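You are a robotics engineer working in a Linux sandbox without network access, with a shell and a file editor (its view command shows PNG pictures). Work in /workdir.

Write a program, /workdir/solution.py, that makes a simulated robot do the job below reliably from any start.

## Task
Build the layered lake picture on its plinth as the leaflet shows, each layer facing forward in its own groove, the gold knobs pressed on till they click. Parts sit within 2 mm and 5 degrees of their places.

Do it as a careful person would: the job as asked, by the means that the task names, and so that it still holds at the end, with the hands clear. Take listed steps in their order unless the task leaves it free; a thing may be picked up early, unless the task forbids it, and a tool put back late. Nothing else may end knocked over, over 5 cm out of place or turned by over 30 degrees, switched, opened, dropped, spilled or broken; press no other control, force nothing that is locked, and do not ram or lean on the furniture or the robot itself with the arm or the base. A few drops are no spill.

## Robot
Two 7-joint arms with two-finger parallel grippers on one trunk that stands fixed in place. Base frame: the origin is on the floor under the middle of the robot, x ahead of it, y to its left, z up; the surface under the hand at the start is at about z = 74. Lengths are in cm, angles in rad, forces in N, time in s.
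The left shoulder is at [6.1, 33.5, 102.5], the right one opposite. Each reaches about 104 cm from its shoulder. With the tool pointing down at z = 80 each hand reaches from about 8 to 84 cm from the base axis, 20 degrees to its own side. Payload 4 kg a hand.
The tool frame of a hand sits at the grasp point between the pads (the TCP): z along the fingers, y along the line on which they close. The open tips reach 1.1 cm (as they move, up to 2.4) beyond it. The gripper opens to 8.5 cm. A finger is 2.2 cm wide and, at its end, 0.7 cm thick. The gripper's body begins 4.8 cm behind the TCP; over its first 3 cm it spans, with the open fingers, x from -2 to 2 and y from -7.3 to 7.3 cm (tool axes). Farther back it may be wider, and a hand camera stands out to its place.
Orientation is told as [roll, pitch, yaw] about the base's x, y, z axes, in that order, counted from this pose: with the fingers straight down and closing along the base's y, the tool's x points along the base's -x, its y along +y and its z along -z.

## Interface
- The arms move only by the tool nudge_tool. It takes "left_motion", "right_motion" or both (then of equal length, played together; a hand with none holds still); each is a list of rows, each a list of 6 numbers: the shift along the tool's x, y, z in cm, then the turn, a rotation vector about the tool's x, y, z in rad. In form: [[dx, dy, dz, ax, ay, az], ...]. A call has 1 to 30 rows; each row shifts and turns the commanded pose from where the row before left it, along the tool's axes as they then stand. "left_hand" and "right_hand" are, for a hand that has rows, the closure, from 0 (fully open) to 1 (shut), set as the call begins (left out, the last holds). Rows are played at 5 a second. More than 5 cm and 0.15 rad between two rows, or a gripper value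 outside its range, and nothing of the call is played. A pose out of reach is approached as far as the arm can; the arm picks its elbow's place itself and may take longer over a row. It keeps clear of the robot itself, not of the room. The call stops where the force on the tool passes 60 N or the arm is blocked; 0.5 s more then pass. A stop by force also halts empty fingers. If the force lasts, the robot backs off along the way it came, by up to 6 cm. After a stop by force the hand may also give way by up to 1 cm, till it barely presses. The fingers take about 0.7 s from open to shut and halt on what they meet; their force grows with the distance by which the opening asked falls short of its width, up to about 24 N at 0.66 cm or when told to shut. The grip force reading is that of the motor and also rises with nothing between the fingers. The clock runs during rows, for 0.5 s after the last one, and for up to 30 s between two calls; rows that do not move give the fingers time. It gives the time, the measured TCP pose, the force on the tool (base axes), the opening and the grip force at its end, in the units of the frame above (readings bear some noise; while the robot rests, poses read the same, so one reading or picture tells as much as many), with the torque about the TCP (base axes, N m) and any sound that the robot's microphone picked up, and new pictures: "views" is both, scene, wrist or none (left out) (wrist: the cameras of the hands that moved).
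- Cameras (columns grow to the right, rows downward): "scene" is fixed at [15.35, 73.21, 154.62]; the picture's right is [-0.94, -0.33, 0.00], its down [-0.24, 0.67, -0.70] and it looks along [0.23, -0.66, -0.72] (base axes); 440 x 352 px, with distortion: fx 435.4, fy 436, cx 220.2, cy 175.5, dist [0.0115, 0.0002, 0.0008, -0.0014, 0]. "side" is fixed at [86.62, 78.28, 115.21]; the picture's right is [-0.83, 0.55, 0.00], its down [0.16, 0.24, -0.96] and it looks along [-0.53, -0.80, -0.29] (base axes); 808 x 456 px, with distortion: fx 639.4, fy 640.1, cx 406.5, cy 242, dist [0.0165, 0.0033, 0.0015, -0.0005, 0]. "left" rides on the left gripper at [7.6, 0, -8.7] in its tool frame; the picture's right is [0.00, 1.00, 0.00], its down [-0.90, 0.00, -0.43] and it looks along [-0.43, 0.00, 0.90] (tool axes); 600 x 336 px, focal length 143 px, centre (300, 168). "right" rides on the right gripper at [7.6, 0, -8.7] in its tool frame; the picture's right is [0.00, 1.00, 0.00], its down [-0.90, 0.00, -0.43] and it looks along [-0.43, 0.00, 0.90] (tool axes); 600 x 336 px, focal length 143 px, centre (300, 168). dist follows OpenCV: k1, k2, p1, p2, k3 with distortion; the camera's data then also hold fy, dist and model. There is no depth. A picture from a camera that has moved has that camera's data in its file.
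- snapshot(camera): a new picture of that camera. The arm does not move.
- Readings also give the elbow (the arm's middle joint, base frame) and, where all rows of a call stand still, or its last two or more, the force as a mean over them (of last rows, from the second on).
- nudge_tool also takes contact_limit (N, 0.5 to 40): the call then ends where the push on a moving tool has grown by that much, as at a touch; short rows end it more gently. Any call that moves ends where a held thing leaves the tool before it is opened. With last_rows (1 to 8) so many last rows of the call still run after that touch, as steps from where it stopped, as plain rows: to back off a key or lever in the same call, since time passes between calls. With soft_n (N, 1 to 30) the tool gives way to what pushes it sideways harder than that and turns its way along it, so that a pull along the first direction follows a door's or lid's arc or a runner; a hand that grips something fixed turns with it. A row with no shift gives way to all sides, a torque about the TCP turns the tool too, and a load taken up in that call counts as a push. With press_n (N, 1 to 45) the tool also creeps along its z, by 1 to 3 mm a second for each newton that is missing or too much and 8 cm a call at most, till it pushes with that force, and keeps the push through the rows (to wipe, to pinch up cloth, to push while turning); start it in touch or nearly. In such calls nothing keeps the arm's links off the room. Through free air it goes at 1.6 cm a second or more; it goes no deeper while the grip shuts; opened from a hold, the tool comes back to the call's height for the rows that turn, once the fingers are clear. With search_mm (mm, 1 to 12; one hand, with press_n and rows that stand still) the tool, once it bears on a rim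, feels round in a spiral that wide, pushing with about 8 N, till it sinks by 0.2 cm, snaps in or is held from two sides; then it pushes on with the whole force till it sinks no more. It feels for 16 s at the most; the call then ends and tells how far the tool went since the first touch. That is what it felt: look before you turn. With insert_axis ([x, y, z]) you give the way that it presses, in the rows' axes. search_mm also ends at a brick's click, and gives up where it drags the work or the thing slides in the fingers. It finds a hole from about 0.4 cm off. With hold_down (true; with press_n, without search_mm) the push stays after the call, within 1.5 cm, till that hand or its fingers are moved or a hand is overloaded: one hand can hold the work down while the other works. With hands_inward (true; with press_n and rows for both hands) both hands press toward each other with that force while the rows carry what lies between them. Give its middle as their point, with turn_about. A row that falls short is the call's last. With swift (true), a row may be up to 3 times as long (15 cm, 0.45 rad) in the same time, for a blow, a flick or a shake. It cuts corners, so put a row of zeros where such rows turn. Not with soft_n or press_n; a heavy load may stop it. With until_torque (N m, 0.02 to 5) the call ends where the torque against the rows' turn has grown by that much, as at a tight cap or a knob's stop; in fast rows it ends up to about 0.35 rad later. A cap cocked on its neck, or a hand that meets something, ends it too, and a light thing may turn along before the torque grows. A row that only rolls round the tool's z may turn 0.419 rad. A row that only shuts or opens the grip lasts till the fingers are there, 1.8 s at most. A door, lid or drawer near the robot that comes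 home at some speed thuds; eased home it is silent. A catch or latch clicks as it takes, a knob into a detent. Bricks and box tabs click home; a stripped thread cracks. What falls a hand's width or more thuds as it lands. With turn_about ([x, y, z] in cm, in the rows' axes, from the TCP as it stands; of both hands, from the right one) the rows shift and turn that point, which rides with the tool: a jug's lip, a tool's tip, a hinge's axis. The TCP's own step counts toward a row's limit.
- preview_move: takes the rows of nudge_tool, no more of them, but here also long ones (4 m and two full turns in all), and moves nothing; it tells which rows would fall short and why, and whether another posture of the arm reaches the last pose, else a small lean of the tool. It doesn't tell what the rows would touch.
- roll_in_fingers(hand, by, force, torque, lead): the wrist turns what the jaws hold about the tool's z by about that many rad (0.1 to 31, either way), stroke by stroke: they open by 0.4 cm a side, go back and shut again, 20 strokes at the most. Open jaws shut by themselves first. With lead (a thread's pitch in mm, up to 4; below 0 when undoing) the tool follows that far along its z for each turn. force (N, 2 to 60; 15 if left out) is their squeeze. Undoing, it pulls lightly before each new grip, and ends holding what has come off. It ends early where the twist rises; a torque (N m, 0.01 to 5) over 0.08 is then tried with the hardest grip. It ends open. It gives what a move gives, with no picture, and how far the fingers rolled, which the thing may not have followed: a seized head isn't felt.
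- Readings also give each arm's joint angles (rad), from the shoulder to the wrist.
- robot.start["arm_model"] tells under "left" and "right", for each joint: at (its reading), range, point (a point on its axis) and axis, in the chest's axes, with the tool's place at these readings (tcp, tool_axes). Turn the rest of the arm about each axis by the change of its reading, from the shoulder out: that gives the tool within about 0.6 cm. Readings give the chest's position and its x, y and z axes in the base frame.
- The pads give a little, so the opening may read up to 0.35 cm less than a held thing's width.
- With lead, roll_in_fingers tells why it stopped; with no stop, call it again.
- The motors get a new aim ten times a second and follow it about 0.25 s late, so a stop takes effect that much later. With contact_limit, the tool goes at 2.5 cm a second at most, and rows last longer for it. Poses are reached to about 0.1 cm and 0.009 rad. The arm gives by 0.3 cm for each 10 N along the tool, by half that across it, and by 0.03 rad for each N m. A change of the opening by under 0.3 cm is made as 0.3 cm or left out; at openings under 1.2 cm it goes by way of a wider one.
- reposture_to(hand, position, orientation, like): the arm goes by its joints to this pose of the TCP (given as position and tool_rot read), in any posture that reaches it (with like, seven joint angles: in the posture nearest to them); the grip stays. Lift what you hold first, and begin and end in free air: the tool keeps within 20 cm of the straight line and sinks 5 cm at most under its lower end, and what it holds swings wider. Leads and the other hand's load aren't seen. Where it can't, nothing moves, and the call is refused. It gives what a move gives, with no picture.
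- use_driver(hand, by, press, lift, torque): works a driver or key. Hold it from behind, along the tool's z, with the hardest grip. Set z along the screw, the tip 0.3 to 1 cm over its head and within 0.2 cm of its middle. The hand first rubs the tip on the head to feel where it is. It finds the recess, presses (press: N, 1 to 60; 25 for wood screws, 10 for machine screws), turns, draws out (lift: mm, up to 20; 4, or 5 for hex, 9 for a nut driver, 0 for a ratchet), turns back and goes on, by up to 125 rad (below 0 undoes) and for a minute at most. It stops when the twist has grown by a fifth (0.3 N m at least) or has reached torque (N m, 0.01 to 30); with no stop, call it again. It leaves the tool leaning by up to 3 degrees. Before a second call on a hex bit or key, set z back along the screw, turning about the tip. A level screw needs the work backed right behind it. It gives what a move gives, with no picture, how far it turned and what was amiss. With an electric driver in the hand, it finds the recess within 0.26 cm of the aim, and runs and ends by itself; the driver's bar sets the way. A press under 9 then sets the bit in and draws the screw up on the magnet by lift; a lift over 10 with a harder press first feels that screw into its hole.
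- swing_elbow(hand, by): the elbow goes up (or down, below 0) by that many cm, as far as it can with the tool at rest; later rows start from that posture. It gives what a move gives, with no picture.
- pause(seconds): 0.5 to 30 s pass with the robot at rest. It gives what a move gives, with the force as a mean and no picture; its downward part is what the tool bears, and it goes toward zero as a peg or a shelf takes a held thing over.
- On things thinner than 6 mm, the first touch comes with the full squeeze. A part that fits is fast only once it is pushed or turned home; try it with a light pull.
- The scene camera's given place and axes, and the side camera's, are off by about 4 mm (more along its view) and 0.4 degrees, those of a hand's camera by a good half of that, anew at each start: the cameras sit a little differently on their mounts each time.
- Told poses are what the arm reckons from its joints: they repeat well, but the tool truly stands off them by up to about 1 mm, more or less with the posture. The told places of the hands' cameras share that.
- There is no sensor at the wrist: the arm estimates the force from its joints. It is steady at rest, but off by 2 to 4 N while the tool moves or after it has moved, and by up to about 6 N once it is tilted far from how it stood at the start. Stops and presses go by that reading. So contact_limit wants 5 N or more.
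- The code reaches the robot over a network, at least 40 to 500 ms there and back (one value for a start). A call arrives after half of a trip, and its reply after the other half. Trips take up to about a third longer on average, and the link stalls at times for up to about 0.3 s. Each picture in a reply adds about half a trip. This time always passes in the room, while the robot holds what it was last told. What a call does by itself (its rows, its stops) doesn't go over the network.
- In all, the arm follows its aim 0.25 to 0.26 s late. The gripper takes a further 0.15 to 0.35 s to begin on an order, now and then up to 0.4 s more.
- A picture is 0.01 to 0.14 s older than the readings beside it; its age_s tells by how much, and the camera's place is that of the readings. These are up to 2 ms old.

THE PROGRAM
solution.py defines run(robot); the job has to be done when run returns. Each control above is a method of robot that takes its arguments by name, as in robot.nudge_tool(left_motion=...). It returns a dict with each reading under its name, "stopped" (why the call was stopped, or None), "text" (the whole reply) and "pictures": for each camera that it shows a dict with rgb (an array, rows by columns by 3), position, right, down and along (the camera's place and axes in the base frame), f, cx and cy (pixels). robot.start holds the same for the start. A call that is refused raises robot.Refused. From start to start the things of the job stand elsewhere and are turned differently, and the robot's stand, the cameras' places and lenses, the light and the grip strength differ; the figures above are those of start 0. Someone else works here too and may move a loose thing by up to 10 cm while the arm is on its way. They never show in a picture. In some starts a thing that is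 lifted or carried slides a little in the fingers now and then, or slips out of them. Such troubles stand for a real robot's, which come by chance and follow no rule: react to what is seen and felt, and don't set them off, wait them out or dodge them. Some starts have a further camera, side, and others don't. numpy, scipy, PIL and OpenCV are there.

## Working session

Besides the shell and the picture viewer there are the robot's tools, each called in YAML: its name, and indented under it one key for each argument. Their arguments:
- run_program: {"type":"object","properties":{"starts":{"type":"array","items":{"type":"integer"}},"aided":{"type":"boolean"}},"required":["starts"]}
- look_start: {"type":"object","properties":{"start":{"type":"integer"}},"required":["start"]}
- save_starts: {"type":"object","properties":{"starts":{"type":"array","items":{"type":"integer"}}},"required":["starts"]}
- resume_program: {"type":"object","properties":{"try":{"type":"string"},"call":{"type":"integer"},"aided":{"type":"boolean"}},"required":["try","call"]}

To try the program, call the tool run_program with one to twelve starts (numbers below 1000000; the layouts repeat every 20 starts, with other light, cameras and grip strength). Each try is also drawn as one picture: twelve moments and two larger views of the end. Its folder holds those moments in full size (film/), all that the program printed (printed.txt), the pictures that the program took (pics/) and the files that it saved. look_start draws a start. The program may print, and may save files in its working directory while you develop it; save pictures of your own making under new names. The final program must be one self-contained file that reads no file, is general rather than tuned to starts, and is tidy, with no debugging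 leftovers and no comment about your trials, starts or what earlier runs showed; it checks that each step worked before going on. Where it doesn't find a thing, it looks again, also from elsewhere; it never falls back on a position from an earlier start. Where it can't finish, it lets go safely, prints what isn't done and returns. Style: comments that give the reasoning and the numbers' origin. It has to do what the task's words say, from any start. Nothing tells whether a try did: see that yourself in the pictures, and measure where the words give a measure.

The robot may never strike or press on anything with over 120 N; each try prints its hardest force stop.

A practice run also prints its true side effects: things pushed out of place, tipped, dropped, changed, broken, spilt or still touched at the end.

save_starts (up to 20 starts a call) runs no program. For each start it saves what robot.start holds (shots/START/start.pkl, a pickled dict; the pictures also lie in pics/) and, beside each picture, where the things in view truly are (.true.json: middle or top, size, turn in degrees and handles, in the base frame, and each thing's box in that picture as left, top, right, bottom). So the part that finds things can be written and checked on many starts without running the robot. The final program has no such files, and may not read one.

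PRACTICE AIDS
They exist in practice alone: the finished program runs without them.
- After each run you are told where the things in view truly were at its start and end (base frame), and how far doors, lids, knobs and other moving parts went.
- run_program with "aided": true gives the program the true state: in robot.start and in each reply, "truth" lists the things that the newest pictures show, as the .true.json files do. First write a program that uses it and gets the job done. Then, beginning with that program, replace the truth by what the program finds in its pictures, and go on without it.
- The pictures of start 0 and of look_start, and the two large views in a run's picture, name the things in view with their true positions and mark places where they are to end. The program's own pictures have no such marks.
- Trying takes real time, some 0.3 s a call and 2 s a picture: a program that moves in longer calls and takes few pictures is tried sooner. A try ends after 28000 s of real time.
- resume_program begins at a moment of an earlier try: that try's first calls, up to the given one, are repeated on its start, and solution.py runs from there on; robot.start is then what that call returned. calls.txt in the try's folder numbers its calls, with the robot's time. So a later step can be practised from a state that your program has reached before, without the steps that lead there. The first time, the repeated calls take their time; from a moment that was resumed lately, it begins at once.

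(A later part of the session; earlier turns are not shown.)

View /workdir/v/a.png

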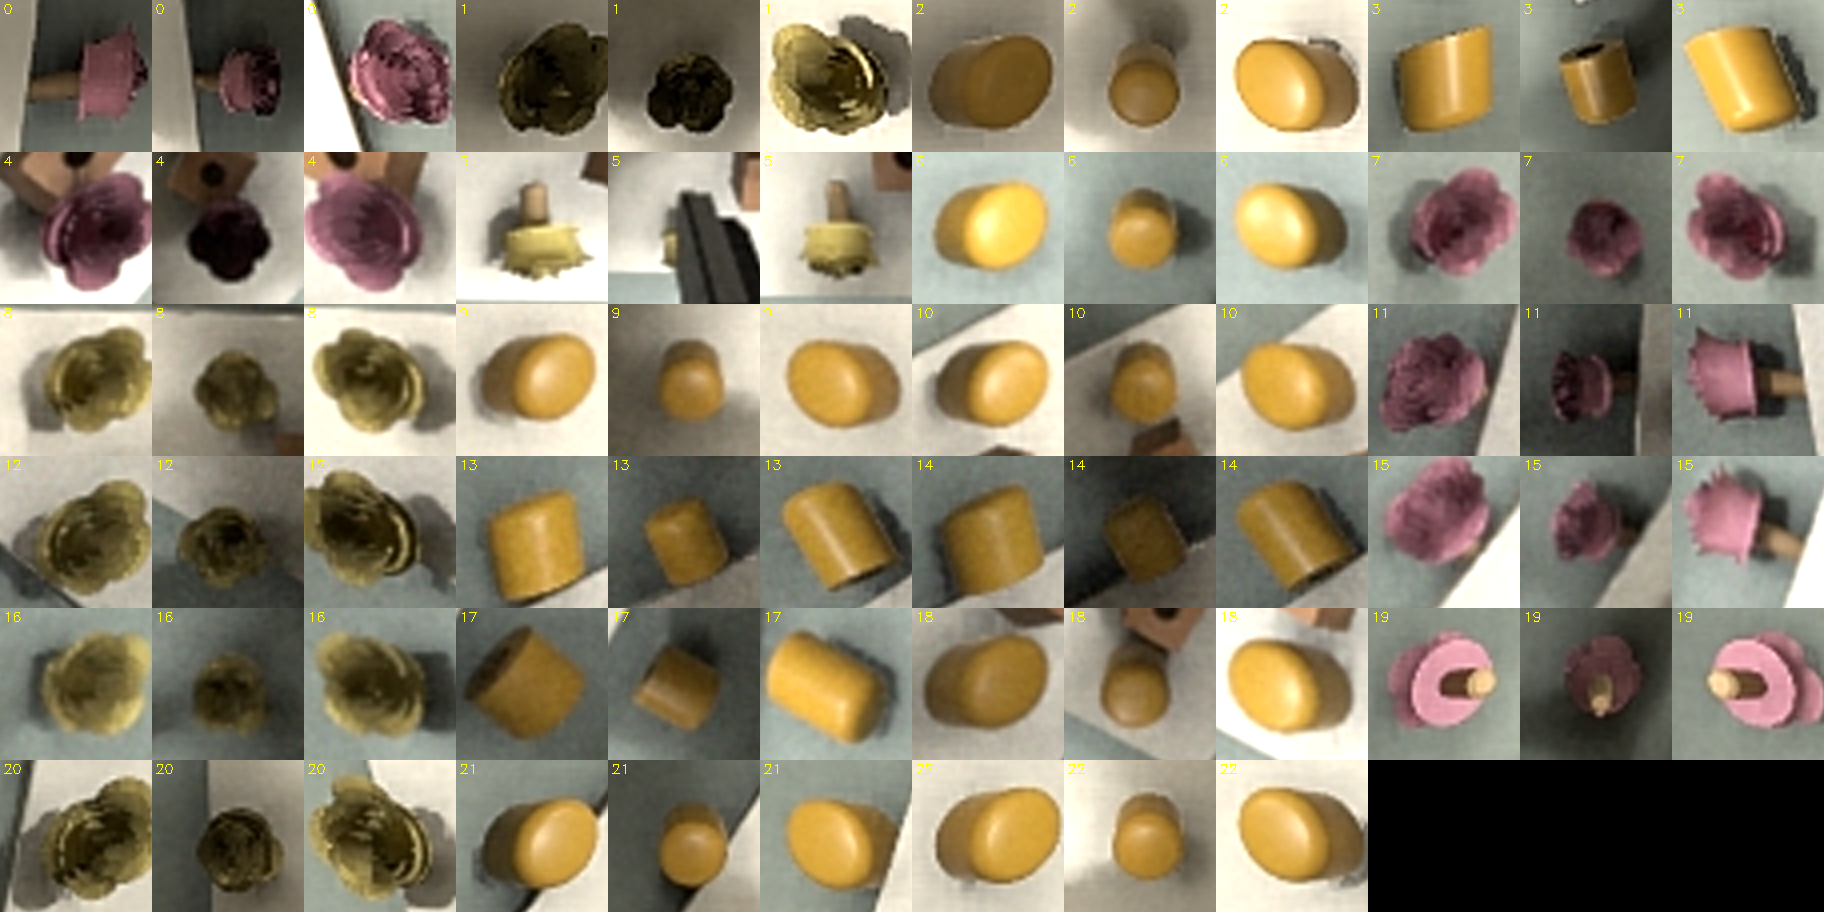

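```bash
cd /workdir && ls && ls src dev && wc -l src/*.py && cat src/a_head.py src/b_arm.py
```

```text
dev
pics
runs
shots
solution.py
src
start0
v
dev:
base.py
e1.py
e2.py
e3.py
e4.py
e5.py
kin.py
lay.py
lib.py
mk.sh
mont.py
rec.py
rect.py
slides.py
small.pkl
t1.py
t10.py
t11.py
t12.py
t13.py
t14.py
t15.py
t16.py
t17.py
t18.py
t19.py
t2.py
t20.py
t21.py
t22.py
t23.py
t24.py
t25.py
t26.py
t27.py
t28.py
t29.py
t3.py
t30.py
t4.py
t5.py
t6.py
t7.py
t8.py
t9.py
vis.py

src:
a_head.py
b_arm.py
c_view.py
d_models.py
e_plan.py
m_builder.py
   83 src/a_head.py
  253 src/b_arm.py
  213 src/c_view.py
  135 src/d_models.py
  195 src/e_plan.py
  393 src/m_builder.py
 1272 total
import time

import cv2
import numpy as np
from scipy import ndimage
from scipy.optimize import linear_sum_assignment
from scipy.spatial.transform import Rotation

UP = np.array([0.0, 0.0, 1.0])
HAND_DOWN = np.diag([-1.0, 1.0, -1.0])      # tool axes at roll = pitch = yaw = 0


class Trouble(Exception):
    """A step did not work; the caller tries again or gives up."""


class Lost(Trouble):
    """The carried part is no longer in the fingers."""


def unit(v):
    v = np.asarray(v, float)
    return v / np.linalg.norm(v)


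def turn(vector):
    return cv2.Rodrigues(np.asarray(vector, float))[0]


def turn_of(matrix):
    return Rotation.from_matrix(matrix).as_rotvec()


def about_z(angle):
    return turn([0.0, 0.0, angle])


def wrap(angle):
    return (angle + np.pi) % (2 * np.pi) - np.pi


class Pose:
    """A rigid frame: R holds its axes as columns, p is its origin (cm)."""

    def __init__(self, p=(0, 0, 0), R=None):
        self.p = np.array(p, float)
        self.R = np.eye(3) if R is None else np.array(R, float)

    def __mul__(self, other):
        return Pose(self.p + self.R @ other.p, self.R @ other.R)

    def __call__(self, points):
        return np.asarray(points, float) @ self.R.T + self.p

    @property
    def inv(self):
        return Pose(-self.R.T @ self.p, self.R.T)

    @property
    def yaw(self):
        return np.arctan2(self.R[1, 0], self.R[0, 0])

    def shifted(self, by):
        return Pose(self.p + by, self.R)

    def raised(self, by):
        return Pose(self.p + by * UP, self.R)

    def at_height(self, z):
        return Pose([self.p[0], self.p[1], z], self.R)

    def moved(self, step):
        """Shifted and turned along its own axes by a 6-vector."""
        return self * Pose(step[:3], turn(step[3:]))


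def flat(x, y, z, yaw):
    return Pose([x, y, z], about_z(yaw))


def hand_down(p, yaw, lean=0.0):
    """Fingers down. The camera lies toward yaw + 180 degrees; a lean lowers it."""
    return Pose(p, about_z(yaw) @ HAND_DOWN @ turn([0, -lean, 0]))


# ---------------------------------------------------------------- arms

class Chain:
    """Kinematics of one arm, from the model given with the start."""

    def __init__(self, start, side):
        model = start["arm_model"][side]
        chest = Pose(start["chest position"], np.array(start["chest axes"]).T)
        self.q0 = np.array(model["at"])
        self.limits = np.array(model["range"])
        self.points = chest(model["point"])
        self.axes = np.array([unit(chest.R @ a) for a in model["axis"]])
        axes = Rotation.from_matrix(np.array(model["tool_axes"]).T).as_matrix()
        self.tool = chest * Pose(model["tcp"], axes)
        self.wrist = np.linalg.norm(self.tool.p - self.points[5])
        # Shoulder to wrist, with the elbow still bent by half a radian.
        self.span = 0.968 * np.linalg.norm(np.diff(self.points[1::2], axis=0), axis=1).sum()

    def ceiling(self, pose):
        """The greatest height at which the arm can hold the tool over this place."""
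        wrist = pose.p - self.wrist * pose.R[:, 2] - self.points[1]
        rise = self.span ** 2 - wrist[0] ** 2 - wrist[1] ** 2
        return pose.p[2] - wrist[2] + np.sqrt(rise) if rise > 0 else -np.inf

    def forward(self, q):
        R, t, points, axes = np.eye(3), np.zeros(3), [], []
        for point, axis, angle in zip(self.points, self.axes, q - self.q0):
            points.append(R @ point + t)
            axes.append(R @ axis)
            step = turn(axis * angle)
            t = t + R @ (point - step @ point)
            R = R @ step
        return Pose(t, R) * self.tool, np.array(points), np.array(axes)

    def error(self, pose, q):
        """The way from the tool to the pose, and the Jacobian; 30 cm count as one radian."""
        now, points, axes = self.forward(q)
        error = np.r_[(pose.p - now.p) / 30, cv2.Rodrigues(pose.R @ now.R.T)[0].ravel()]
        return error, np.vstack([np.cross(axes, now.p - points).T / 30, axes.T])

    def solve(self, pose, q):
        """Newton steps from q; the third joint (the elbow's swing) stays as it is."""
        q = np.array(q, float)
        for _ in range(30):
            error, J = self.error(pose, q)
            if np.linalg.norm(error) < 5e-4:
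                return q
            J[:, 2] = 0
            step = np.linalg.solve(J.T @ J + 1e-4 * np.eye(7), J.T @ error)
            q += step * min(1.0, 0.6 / np.abs(step).max())
        return None

    def follow(self, poses, q):
        """The joints after these poses, moving as little as they can, as rows move them.

        None if a joint comes near its stop or the arm nearly stretches or straightens its wrist.
        """
        q = np.array(q, float)
        least = min(0.12, self.room(q) - 0.01)
        for pose in poses:
            for _ in range(2):
                error, J = self.error(pose, q)
                q += J.T @ np.linalg.solve(J @ J.T + 1e-4 * np.eye(6), error)
            if np.linalg.norm(error) > 0.03 or self.room(q) < least or q[3] < 0.3:
                return None
        return q

    def room(self, q):
        """Least distance of a joint from its stop (rad). The elbow needs far less: the pose fixes its bend."""
        return np.minimum(q - self.limits[:, 0], (self.limits[:, 1] - q) * [1, 1, 1, 6, 1, 1, 1]).min()

    def posture(self, pose, swings=(0.0, 0.3, -0.3, 0.6, -0.6), margin=0.15):
        """An elbow-up posture that reaches the pose with room at all stops, or None."""
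        wrist = pose.p - self.wrist * pose.R[:, 2] - self.points[0]
        heading = np.arctan2(wrist[1], wrist[0])
        roll = (heading - pose.yaw) * self.axes[0][2]
        for swing in swings:
            q = self.solve(pose, [heading * self.axes[0][2], 0.6, swing, 1.5, 0, 1.1, -roll])
            if q is not None and self.room(wrap(q)) > margin and q[5] > 0.15 and abs(q[4]) < 2.0:
                return wrap(q)
        return None


class Hand:
    """One arm with its gripper and camera."""

    def __init__(self, robot, side):
        self.robot, self.side = robot, side
        self.chain = Chain(robot.start, side)
        self.closure = 0.0
        self.fix = Pose()             # the camera's true frame within the told one
        self.safe = CLEAR             # the height at which hand and load pass over everything
        self.table = None             # the table's tint in this camera
        self.bias = np.zeros(3)       # the tool's place by the camera's reading, less that by its own
        self.read(robot.start)
        self.aim = self.pose          # the commanded pose, from which rows count
        self.sure = True              # False where a touch has left the aim only roughly known

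    def read(self, reply):
        side = self.side
        self.reply = reply
        R = Rotation.from_euler("xyz", reply[side + "_tool_rot"]).as_matrix() @ HAND_DOWN
        self.pose = Pose(reply[side + "_position"] + self.bias, R)
        self.q = np.array(reply[side + "_joint angles"])
        self.force = np.array(reply[side + "_force"])
        self.width = reply[side + "_gripper_width"]

    def play(self, poses, opening=None, **options):
        """Send the poses as rows. Returns why the call stopped, or None."""
        if opening is not None:
            self.closure = float(np.clip(1 - opening / 8.5, 0, 1))
        for first in range(0, len(poses), 30):
            rows, last = [], self.aim
            for pose in poses[first:first + 30]:
                step = last.inv * pose
                rows.append([float(v) for v in np.r_[step.p, turn_of(step.R)]])
                last = pose
            call = {self.side + "_motion": rows, **options}
            if opening is not None and first == 0:
                call[self.side + "_hand"] = self.closure
            self.read(self.robot.nudge_tool(**call))
            self.aim = last
            if self.reply["stopped"] or "press_n" in options or "soft_n" in options:
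                self.aim, self.sure = self.pose, False
            if self.reply["stopped"]:
                return self.reply["stopped"]
        return None

    def line(self, goal, step=4.0, start=None):
        """Poses on the straight way to the goal, at most step cm and 0.147 rad apart."""
        start = start or self.aim
        swing = turn_of(start.R.T @ goal.R)
        n = int(max(1, np.ceil(np.linalg.norm(goal.p - start.p) / step - 1e-6),
                    np.ceil(np.linalg.norm(swing) / 0.147)))
        return [Pose(start.p + (goal.p - start.p) * k / n, start.R @ turn(swing * k / n))
                for k in range(1, n + 1)]

    def check(self, stopped):
        if stopped and "left the tool" in stopped:
            raise Lost("the part slipped out of the %s hand" % self.side)
        if stopped:
            raise Trouble("the %s hand %s" % (self.side, stopped))

    def arrive(self, stopped):
        """Check a move through free air, and keep the aim in step with the readings."""
        self.check(stopped)
        for _ in range(2):
            off = self.aim.inv * self.pose
            off = np.r_[off.p, turn_of(off.R)]
            short = self.sure and (np.linalg.norm(off[:3]) > 0.4 or np.linalg.norm(off[3:]) > 0.02)
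            if not short:
                self.aim = self.aim.moved(off * (0.4 if self.sure else 1.0))
                self.sure = True
                return
            self.check(self.play([self.aim] * 3))         # it may only be lagging
        self.aim, self.sure = self.pose, False
        raise Trouble("the %s hand fell short of its aim" % self.side)

    def lower(self, z, step=0.4, force=6):
        """Straight down to this height, or till something bears. Returns whether it did."""
        stopped = self.play(self.line(self.aim.at_height(z), step), contact_limit=force)
        if stopped and "as much as was asked" not in stopped:
            self.check(stopped)
        return bool(stopped)

    def press(self, force, rows=5, **options):
        """Push straight down with this force, however the tool leans."""
        down = (self.aim.R.T @ -UP).tolist()
        stopped = self.play([self.aim] * rows, press_n=force, insert_axis=down, **options)
        if stopped and "left the tool" in stopped:
            self.check(stopped)

    def move(self, *legs, opening=None, **options):
        """Straight moves that end in free air; a leg is a pose or (pose, cm per row)."""
        poses = []
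        for leg in legs:
            goal, step = leg if isinstance(leg, tuple) else (leg, 4.0)
            poses += self.line(goal, step, poses[-1] if poses else None)
        self.arrive(self.play(poses, opening, **options))

    def route(self, goal, height, start, q):
        """Rows up to the height, across and down, and the joints after them; None if there are none.

        The tool turns about the vertical the short way, or the long way if a joint forbids that.
        Far out, the way sinks under the height as far as the arm's length demands.
        """
        def lowered(pose):
            return pose.at_height(min(pose.p[2], max(self.chain.ceiling(pose), min(start.p[2], goal.p[2]))))

        first, over = (pose.at_height(max(height, pose.p[2])) for pose in (start, goal))
        up = self.line(lowered(first), start=start) if lowered(first).p[2] > start.p[2] else []
        down = self.line(goal, start=lowered(over)) if lowered(over).p[2] > goal.p[2] else []
        whole = over.R @ first.R.T
        short = np.arctan2(whole[1, 0] - whole[0, 1], whole[0, 0] + whole[1, 1])
        tilt = turn_of((about_z(short) @ first.R).T @ over.R)
        way = max(np.linalg.norm(over.p - first.p), np.linalg.norm(lowered(over).p - lowered(first).p))
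        for spin in (short, short - np.copysign(2 * np.pi, short)):
            n = int(max(1, np.ceil(way / 4.0), np.ceil((abs(spin) + np.linalg.norm(tilt)) / 0.145)))
            rows = list(up)
            for k in np.arange(1, n + 1) / n:
                pose = Pose(first.p + (over.p - first.p) * k, about_z(spin * k) @ first.R @ turn(tilt * k))
                rows += self.line(lowered(pose), 4.9, rows[-1] if rows else start)
            rows += down or self.line(goal, start=rows[-1])[int(np.allclose(goal.p, rows[-1].p)):]
            end = self.chain.follow(rows, q)
            if end is not None:
                return rows, end
        return None

    def travel(self, goal, height=0.0, opening=None):
        """Go to the goal by way of the height; by the joints where rows can't do it."""
        if abs(self.q[2]) > 1.0:              # rows let the elbow drift sideways over time
            self.read(self.robot.swing_elbow(hand=self.side, by=30))
        way = self.route(goal, height, self.aim, self.q)
        if way:
            self.arrive(self.play(way[0], opening))
            return
        # Going by the joints, the tool may sink by some cm on the way.
        first, over = (pose.at_height(max(pose.p[2], min(height + 4, self.chain.ceiling(pose))))
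                       for pose in (self.aim, goal))
        q = self.chain.posture(over)
        if q is None:
            raise Trouble("out of the %s hand's reach" % self.side)
        self.move(first, opening=opening)
        self.reposture(over, q)
        self.move(goal)

    def reposture(self, goal, q):
        angles = Rotation.from_matrix(goal.R @ HAND_DOWN).as_euler("xyz")
        try:
            self.read(self.robot.reposture_to(hand=self.side, position=(goal.p - self.bias).tolist(),
                                              orientation=angles.tolist(), like=q.tolist()))
        except self.robot.Refused as why:
            raise Trouble("the %s arm found no way: %s" % (self.side, why))
        self.aim = self.pose if self.reply["stopped"] else goal
        self.arrive(self.reply["stopped"])

    def grip(self, opening):
        """Drive the fingers to this opening (cm) and wait for them."""
        self.play([self.aim], opening)
        return self.width

    def look(self):
        """A picture. Its camera pose is the finest reading there is, so it also trims the others."""
        view = View(self.robot.snapshot(camera=self.side)["pictures"][self.side], self.fix, self.width)
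        if self.table is None:
            self.table = table_tint(view)
        view.colours = Colours(view.rgb, self.table)
        trim = 0.3 * (view.tool.p - self.pose.p)
        self.bias = self.bias + trim
        self.aim, self.pose = self.aim.shifted(trim), self.pose.shifted(trim)
        return view
```

```bash
cd /workdir && cat src/c_view.py src/d_models.py
```

```text
# ---------------------------------------------------------------- pictures

# The hand camera's nominal place on the tool (from the robot's description).
MOUNT = Pose([7.56, 0.0, -8.73], np.array([[0, 1, 0], [-0.9025, 0, -0.4307], [-0.4307, 0, 0.9025]]).T)


def finger_reach(opening):
    """How far the tips stand beyond the TCP; they move on an arc as they shut."""
    return 2.4 - 1.3 * (max(opening, 0.0) / 8.5) ** 2.6


class Box:
    """A box given by its frame and its lower and upper corner in that frame."""

    def __init__(self, pose, low, high):
        self.pose, self.low, self.high = pose, np.array(low, float), np.array(high, float)

    def hides(self, eye, points, grow=0.0):
        """Whether the box, grown all round, lies between the eye above and each point under its top."""
        back = self.pose.inv
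        a = back(eye)
        ray = back(points) - a
        ray[np.abs(ray) < 1e-9] = 1e-9
        t0, t1 = (self.low - grow - a) / ray, (self.high + grow - a) / ray
        enter, leave = np.minimum(t0, t1).max(1), np.maximum(t0, t1).min(1)
        top = self.pose((self.low + self.high) / 2)[2] + np.abs(self.pose.R[2]) @ (self.high - self.low) / 2
        return (enter < leave) & (enter < 1) & (leave > 0) & (points[:, 2] < top - 0.15)

    def distance(self, points):
        local = self.pose.inv(points)
        return np.linalg.norm(np.maximum(0, np.maximum(self.low - local, local - self.high)), axis=1)


class View:
    """A hand camera's picture. fix is the camera's true frame within the told one."""

    def __init__(self, picture, fix, opening):
        axes = np.array([picture["right"], picture["down"], picture["along"]], float).T
        self.told = Pose(picture["position"], Rotation.from_matrix(axes).as_matrix())
        self.camera = self.told * fix
        self.tool = self.told * MOUNT.inv
        self.opening = opening
        self.f = float(picture["f"])
        self.centre = np.array([picture["cx"] - 0.5, picture["cy"] - 0.5])   # as array indices
        self.rgb = np.asarray(picture["rgb"], np.float32)
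        if picture.get("dist") is not None:
            (cx, cy), fy = self.centre, picture.get("fy", self.f)
            self.rgb = cv2.undistort(self.rgb, np.array([[self.f, 0, cx], [0, fy, cy], [0, 0, 1]]),
                                     np.array(picture["dist"], float), None,
                                     np.array([[self.f, 0, cx], [0, self.f, cy], [0, 0, 1]]))

    def pixels(self, points, camera=None):
        local = (camera or self.camera).inv(points)
        return self.f * local[..., :2] / np.maximum(local[..., 2:], 0.1) + self.centre

    def rays(self, pixels):
        plane = (np.asarray(pixels, float) - self.centre) / self.f
        return np.concatenate([plane, np.ones_like(plane[..., :1])], -1) @ self.camera.R.T

    def on_level(self, pixels, z):
        rays = self.rays(pixels)
        return self.camera.p + rays * (z - self.camera.p[2]) / rays[..., 2:]

    def sample(self, pixels, image=None):
        pixels = np.asarray(pixels, np.float32)
        grid = pixels.reshape(pixels.shape[0], -1, 2)
        image = self.rgb if image is None else image
        out = cv2.remap(image, grid, None, cv2.INTER_LINEAR, borderMode=cv2.BORDER_REPLICATE)
        return out.reshape(pixels.shape[:-1] + image.shape[2:])

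    def inside(self, pixels, margin=3):
        height, width = self.rgb.shape[:2]
        return (pixels > margin).all(-1) & (pixels < [width - 1 - margin, height - 1 - margin]).all(-1)

    def shows(self, points, boxes=(), grow=0.25):
        """Whether points are in the picture, and hidden neither by the gripper nor by boxes."""
        half, tip = self.opening / 2, finger_reach(self.opening)
        gripper = [Box(self.tool, [-1.1, half, -3], [1.1, half + 1.3, tip]),
                   Box(self.tool, [-1.1, -half - 1.3, -3], [1.1, -half, tip]),
                   Box(self.tool, [-2, -7.3, -12], [2, 7.3, tip - 3.7])]
        seen = self.inside(self.pixels(points))
        for box in [*gripper, *boxes]:
            seen &= ~box.hides(self.camera.p, points, grow)
        return seen


def woodness(rgb):
    """Red over green, which shade hardly changes: wood 0.16, board 0.02, table -0.03."""
    return (rgb[..., 0] - rgb[..., 1]) / (rgb[..., 0] + rgb[..., 1] + 12)


def lightness(rgb):
    return np.log(rgb.sum(-1) + 20)


def any_change(rgb):
    return np.log(rgb + 10)


def ink(rgb):
    """High for what is dyed or dark, low for the white board."""
    return (rgb.max(-1) - 2 * rgb.min(-1)) / 100


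class Edges:
    """Points on a part's edges, each with the edge's direction and the way out of the part.

    cue maps colours to a number that falls by at least drop from inside to outside,
    or to three numbers of which one changes by that much.
    """

    def __init__(self, points, along, out, cue, drop):
        self.points = np.asarray(points, float).reshape(-1, 3)
        self.along = np.broadcast_to(along, self.points.shape)
        self.out = np.broadcast_to(out, self.points.shape)
        self.cue, self.drop = cue, drop

    def placed(self, pose):
        return Edges(pose(self.points), self.along @ pose.R.T, self.out @ pose.R.T, self.cue, self.drop)

    def only(self, keep):
        return Edges(self.points[keep], self.along[keep], self.out[keep], self.cue, self.drop)


def segment(a, b, out, cue, drop, spacing=0.35):
    a, b = np.array(a, float), np.array(b, float)
    n = max(2, int(round(np.linalg.norm(b - a) / spacing)) + 1)
    return Edges(np.linspace(a, b, n), unit(b - a), np.array(out, float), cue, drop)


def circle(centre, radius, cue, drop, n=16):
    """A level circle; a negative radius makes it a hole."""
    angle = np.arange(n) * 2 * np.pi / n
    out = np.c_[np.cos(angle), np.sin(angle), np.zeros(n)]
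    return Edges(np.array(centre) + abs(radius) * out, np.cross(UP, out), np.sign(radius) * out, cue, drop)


def measure(view, pose, edges, reach, boxes=(), screened=True):
    """Find the edges near where the pose puts them.

    Returns the model points found, their picture normals, how far along these they lie,
    and how many were looked for.
    """
    world = pose(edges.points)
    at = view.pixels(world)
    keep = view.shows(world, boxes) if screened else view.inside(at)
    if not keep.any():
        return np.zeros((0, 3)), np.zeros((0, 2)), np.zeros(0), 0
    world, at = world[keep], at[keep]
    along = view.pixels(world + 0.01 * edges.along[keep] @ pose.R.T) - at
    along /= np.linalg.norm(along, axis=1, keepdims=True) + 1e-12
    normal = along[:, ::-1] * [1, -1]
    outward = view.pixels(world + 0.01 * edges.out[keep] @ pose.R.T) - at
    normal *= np.sign((normal * outward).sum(1, keepdims=True))
    steps = np.arange(-reach - 2.5, reach + 2.51, 0.5)
    line = at[:, None] + steps[:, None] * normal[:, None]
    profile = sum(view.sample(line + k * along[:, None]) for k in (-0.7, 0, 0.7)) / 3
    cue = edges.cue(profile)
    fall = cue[:, 3:-7] + cue[:, 2:-8] - cue[:, 7:-3] - cue[:, 8:-2]
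    if fall.ndim == 3:
        fall = np.abs(fall).max(2)
    best = np.argmax(fall * (1 - 0.3 * (steps[5:-5] / reach) ** 2), 1)
    rows = np.arange(len(best))
    good = fall[rows, best] / 2 > edges.drop
    # Below a pixel: where the colour is half way between the two sides' colours.
    window = profile[rows[:, None], best[:, None] + np.arange(1, 10)]
    inner, outer = window[:, :2].mean(1), window[:, -2:].mean(1)
    change = outer - inner
    mix = ((window - inner[:, None]) * change[:, None]).sum(2) / ((change ** 2).sum(1)[:, None] + 1)
    centre = steps[best + 5]
    offset = centre + 1.75 - 0.5 * mix[:, 1:-1].sum(1)
    good &= np.abs(offset - centre) < 1.3
    return edges.points[keep][good], normal[good], ((at * normal).sum(1) + offset)[good], int(keep.sum())


class Fit:
    """Moves a model's numbers x till its edges lie on those in the pictures.

    place(x) gives a (camera, part) pose for each view; edges(view, part) gives the edges to seek.
    spread is how far each number is expected to be from its first guess.
    """

    def __init__(self, views, place, edges, guess, spread, reaches=(6, 3, 1.5), boxes=(), screened=True):
        guess, spread = np.array(guess, float), np.array(spread, float)
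        x = guess.copy()
        for reach in reaches:
            found, self.sought = [], 0
            for view, (camera, part) in zip(views, place(x)):
                seen_as = view.camera * camera.inv * part
                parts = [measure(view, seen_as, e, reach, boxes, screened) for e in edges(view, seen_as)]
                found.append([np.concatenate([p[i] for p in parts]) for i in range(3)])
                self.sought += sum(p[3] for p in parts)

            def misses(x):
                return np.concatenate([(view.pixels(part(points), camera) * normal).sum(1) - target
                                       for view, (camera, part), (points, normal, target)
                                       in zip(views, place(x), found)])

            miss = misses(x)
            J = np.stack([(misses(x + d) - miss) * 1e3 for d in np.diag(spread) * 1e-3], 1)
            step = np.zeros(len(x))
            # Outliers lose their say step by step; 0.5 px is an edge point's worth.
            for scale in reach * np.array([1.0, 0.6, 0.4, 0.3, 0.3]):
                weight = 1 / (1 + ((miss + J @ step) / scale) ** 2) ** 2 / 0.5 ** 2
                normal_matrix = J.T @ (J * weight[:, None]) + np.eye(len(x))
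                step = -np.linalg.solve(normal_matrix, J.T @ (weight * miss) + (x - guess) / spread)
            x = x + step * spread
        self.x, self.miss, self.found = x, misses(x), found
        self.error = np.sqrt(np.diag(np.linalg.inv(normal_matrix))) * spread
        self.count = int((np.abs(self.miss) < 0.8).sum())
        self.share = self.count / max(self.sought, 1)


# ---------------------------------------------------------------- the kit

PLINTH = (9.0, 5.4, 2.4)        # half length, half depth, height; its frame lies in its top
SLOT = (6.95, 1.4)
ROSE_HOLE = (4.0, -3.5)


def slab_edges(view, pose, half, height, cue, drop, way=1, corner=0.7):
    """The outline of a slab, or with way = -1 of a window in it.

    Each side of the outline is a top edge, or the foot of a wall that is in sight.
    """
    eye, edges = pose.inv(view.camera.p), []
    for axis in (0, 1):
        for sign in (-1, 1):
            out, along = sign * np.eye(3)[axis], np.eye(3)[1 - axis] * (half[1 - axis] - corner)
            wall = way * (eye @ out - half[axis]) * height / (eye[2] + height) * view.f / eye[2]
            if not 0.5 < wall < 3:        # a wall under 3 px wide blurs into its top edge
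                middle = out * half[axis] - UP * height * (wall > 1)
                edges.append(segment(middle - along, middle + along, way * out, cue, drop))
    return edges


def plinth_edges(view, pose):
    """The outline, and the rims of the dark slots and holes."""
    edges = slab_edges(view, pose, PLINTH[:2], PLINTH[2], woodness, 0.04)
    for sign in (-1, 1):
        x, y = sign * SLOT[0], SLOT[1]
        edges.append(circle([sign * ROSE_HOLE[0], ROSE_HOLE[1], 0], -0.32, lightness, 0.2, 8))
        for k in (-1, 1):
            edges.append(segment([x + k * 0.44, y - 1.6, 0], [x + k * 0.44, y + 1.6, 0], [-k, 0, 0], lightness, 0.2, 0.6))
            edges.append(segment([x - 0.15, y + k * 2.03, 0], [x + 0.15, y + k * 2.03, 0], [0, -k, 0], lightness, 0.2))
    return edges


# A side's frame lies where its tenon leaves the panel; x is the way that its grooves face.
PANEL = (0.435, 2.97, 9.8)      # half thickness, half width, height
RIB, TENON, PIN, PIN_RADIUS = 0.52, 1.4, 1.8, 0.4
SIDE_BOX = ([-PANEL[0], -PANEL[1], 0], [PANEL[0] + RIB, PANEL[1], PANEL[2]])


def lack_of_red(rgb):
    return -np.log(rgb[..., 0] + 10)


def side_edges(view, pose):
    """The outline of the teal panel. Ribs cover its inner face, so that never counts as teal."""
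    t, w, h = PANEL
    eye = pose.inv(view.camera.p)
    back, near = eye[0] < -t, np.sign(eye[1])
    end = abs(eye[1]) > w + 0.5

    def edge(a, b, out, spacing=0.35):
        return segment(a, b, out, lack_of_red, 0.15, spacing)

    edges = [edge([-t + 0.2, -near * w, h], [t - 0.2, -near * w, h], [0, -near, 0], 0.15)]
    if end:
        edges += [edge([t, near * w, 0.4], [t, near * w, h - 0.4], [1, 0, 0]),
                  edge([-t + 0.2, near * w, 0], [t - 0.2, near * w, 0], [0, 0, -1], 0.1),
                  segment([-t + 0.2, near * w, h], [t - 0.2, near * w, h], UP, any_change, 0.12, 0.1)]
    if back:
        edges += [edge([-t, -w + 0.3, 0], [-t, w - 0.3, 0], [0, 0, -1]),
                  edge([-t, -near * w, 0.4], [-t, -near * w, h - 0.4], [0, -near, 0])]
    else:
        edges += [edge([-t, sign * 1.2, h], [-t, sign * (w - 0.2), h], [-1, 0, 0]) for sign in (-1, 1)]
        if end:
            edges.append(edge([-t, near * w, 0.4], [-t, near * w, h - 0.4], [-1, 0, 0]))
    return edges


def top_edges(view, pose):
    """What shows of a standing side from above: the teal top's outline and the pin's far rim."""
    t, w, h = PANEL
    eye = pose.inv(view.camera.p)
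    rim = circle([0, 0, h + PIN], PIN_RADIUS, woodness, 0.06, 16)
    edges = [rim.only(rim.out @ eye < 1.5)]
    for sign in (-1, 1):
        if eye[0] > -t - 0.3:
            edges.append(segment([-t, sign * 1.5, h], [-t, sign * (w - 0.2), h], [-1, 0, 0], lack_of_red, 0.15, 0.2))
        if sign * eye[1] < w + 0.3:
            edges.append(segment([0.2 - t, sign * w, h], [t - 0.2, sign * w, h], [0, sign, 0], lack_of_red, 0.15, 0.08))
    return edges


# A layer's frame lies in the middle of its lower edge; its front faces -y, as the plinth's does.
LAYER = (6.45, 0.15, 9.6)       # half width, half thickness, height
LAYER_BOX = ([-LAYER[0], -LAYER[1], 0], LAYER)
GROOVE_PITCH = 0.8
# The leaflet's order from the back to the front, each with its tint against the table's.
LAYERS = {"sky": (0.48, -0.67, -0.4), "mountain": (0.2, 0.3, -0.8), "pines": (0.02, -0.03, -1.2),
          "lake": (-0.42, 0.43, -0.7), "boat": (0.85, -0.08, -0.95), "reeds": (-0.15, -0.55, -0.4),
          "window": (-0.27, 0.04, -1.15)}


def layer_edges(view, pose):
    """The outline of a layer seen edge-on from above, where it stands out beyond the rack's rails."""
    w, t, h = LAYER
    eye = pose.inv(view.camera.p)
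    edges = []
    for end in (-1, 1):
        edges.append(segment([end * w, -0.06, h], [end * w, 0.06, h], [end, 0, 0], ink, 0.2, 0.03))
        for face in (-1, 1):
            inner = [end * w, face * t, 2.5] if face * eye[1] > t else [end * 4.3, face * t, h]
            edges.append(segment(inner, [end * (w - 0.2), face * t, h - 0.05], [0, face, 0], ink, 0.2,
                                 np.linalg.norm(np.subtract(inner, [end * w, 0, h])) / 7))
    return edges


def layer_corner(view, pose):
    """Of a layer in the hand, the lower corner under the camera ends the outline."""
    end = np.sign(pose.inv(view.camera.p)[0])
    return [segment([end * LAYER[0], -0.04, 0], [end * LAYER[0], 0.04, 0], [end, 0, 0], ink, 0.15, 0.02)]


RACK_PITCH = 3.8
PLATE = (8.2, 2.8, 0.7)         # half length, half width, thickness; its frame lies in its top
WINDOW = (5.6, 2.05)
PLATE_BOX = ([-PLATE[0], -PLATE[1], -PLATE[2]], [PLATE[0], PLATE[1], 0])


def plate_edges(view, pose, cue=woodness, drop=0.04):
    return (slab_edges(view, pose, PLATE[:2], PLATE[2], cue, drop, 1, 0.5)
            + slab_edges(view, pose, WINDOW, PLATE[2], cue, drop, -1, 0.5))


def held_plate_edges(view, pose):
    """In the hand the plate may be seen against other wood."""
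    return plate_edges(view, pose, any_change, 0.1) + [circle([s * SLOT[0], 0, 0], -0.44, any_change, 0.15) for s in (-1, 1)]


def fitted_plate_edges(view, pose):
    """On the frame the plate stands out against table and layers, though not against the plinth."""
    return plate_edges(view, pose, any_change, 0.12)
```

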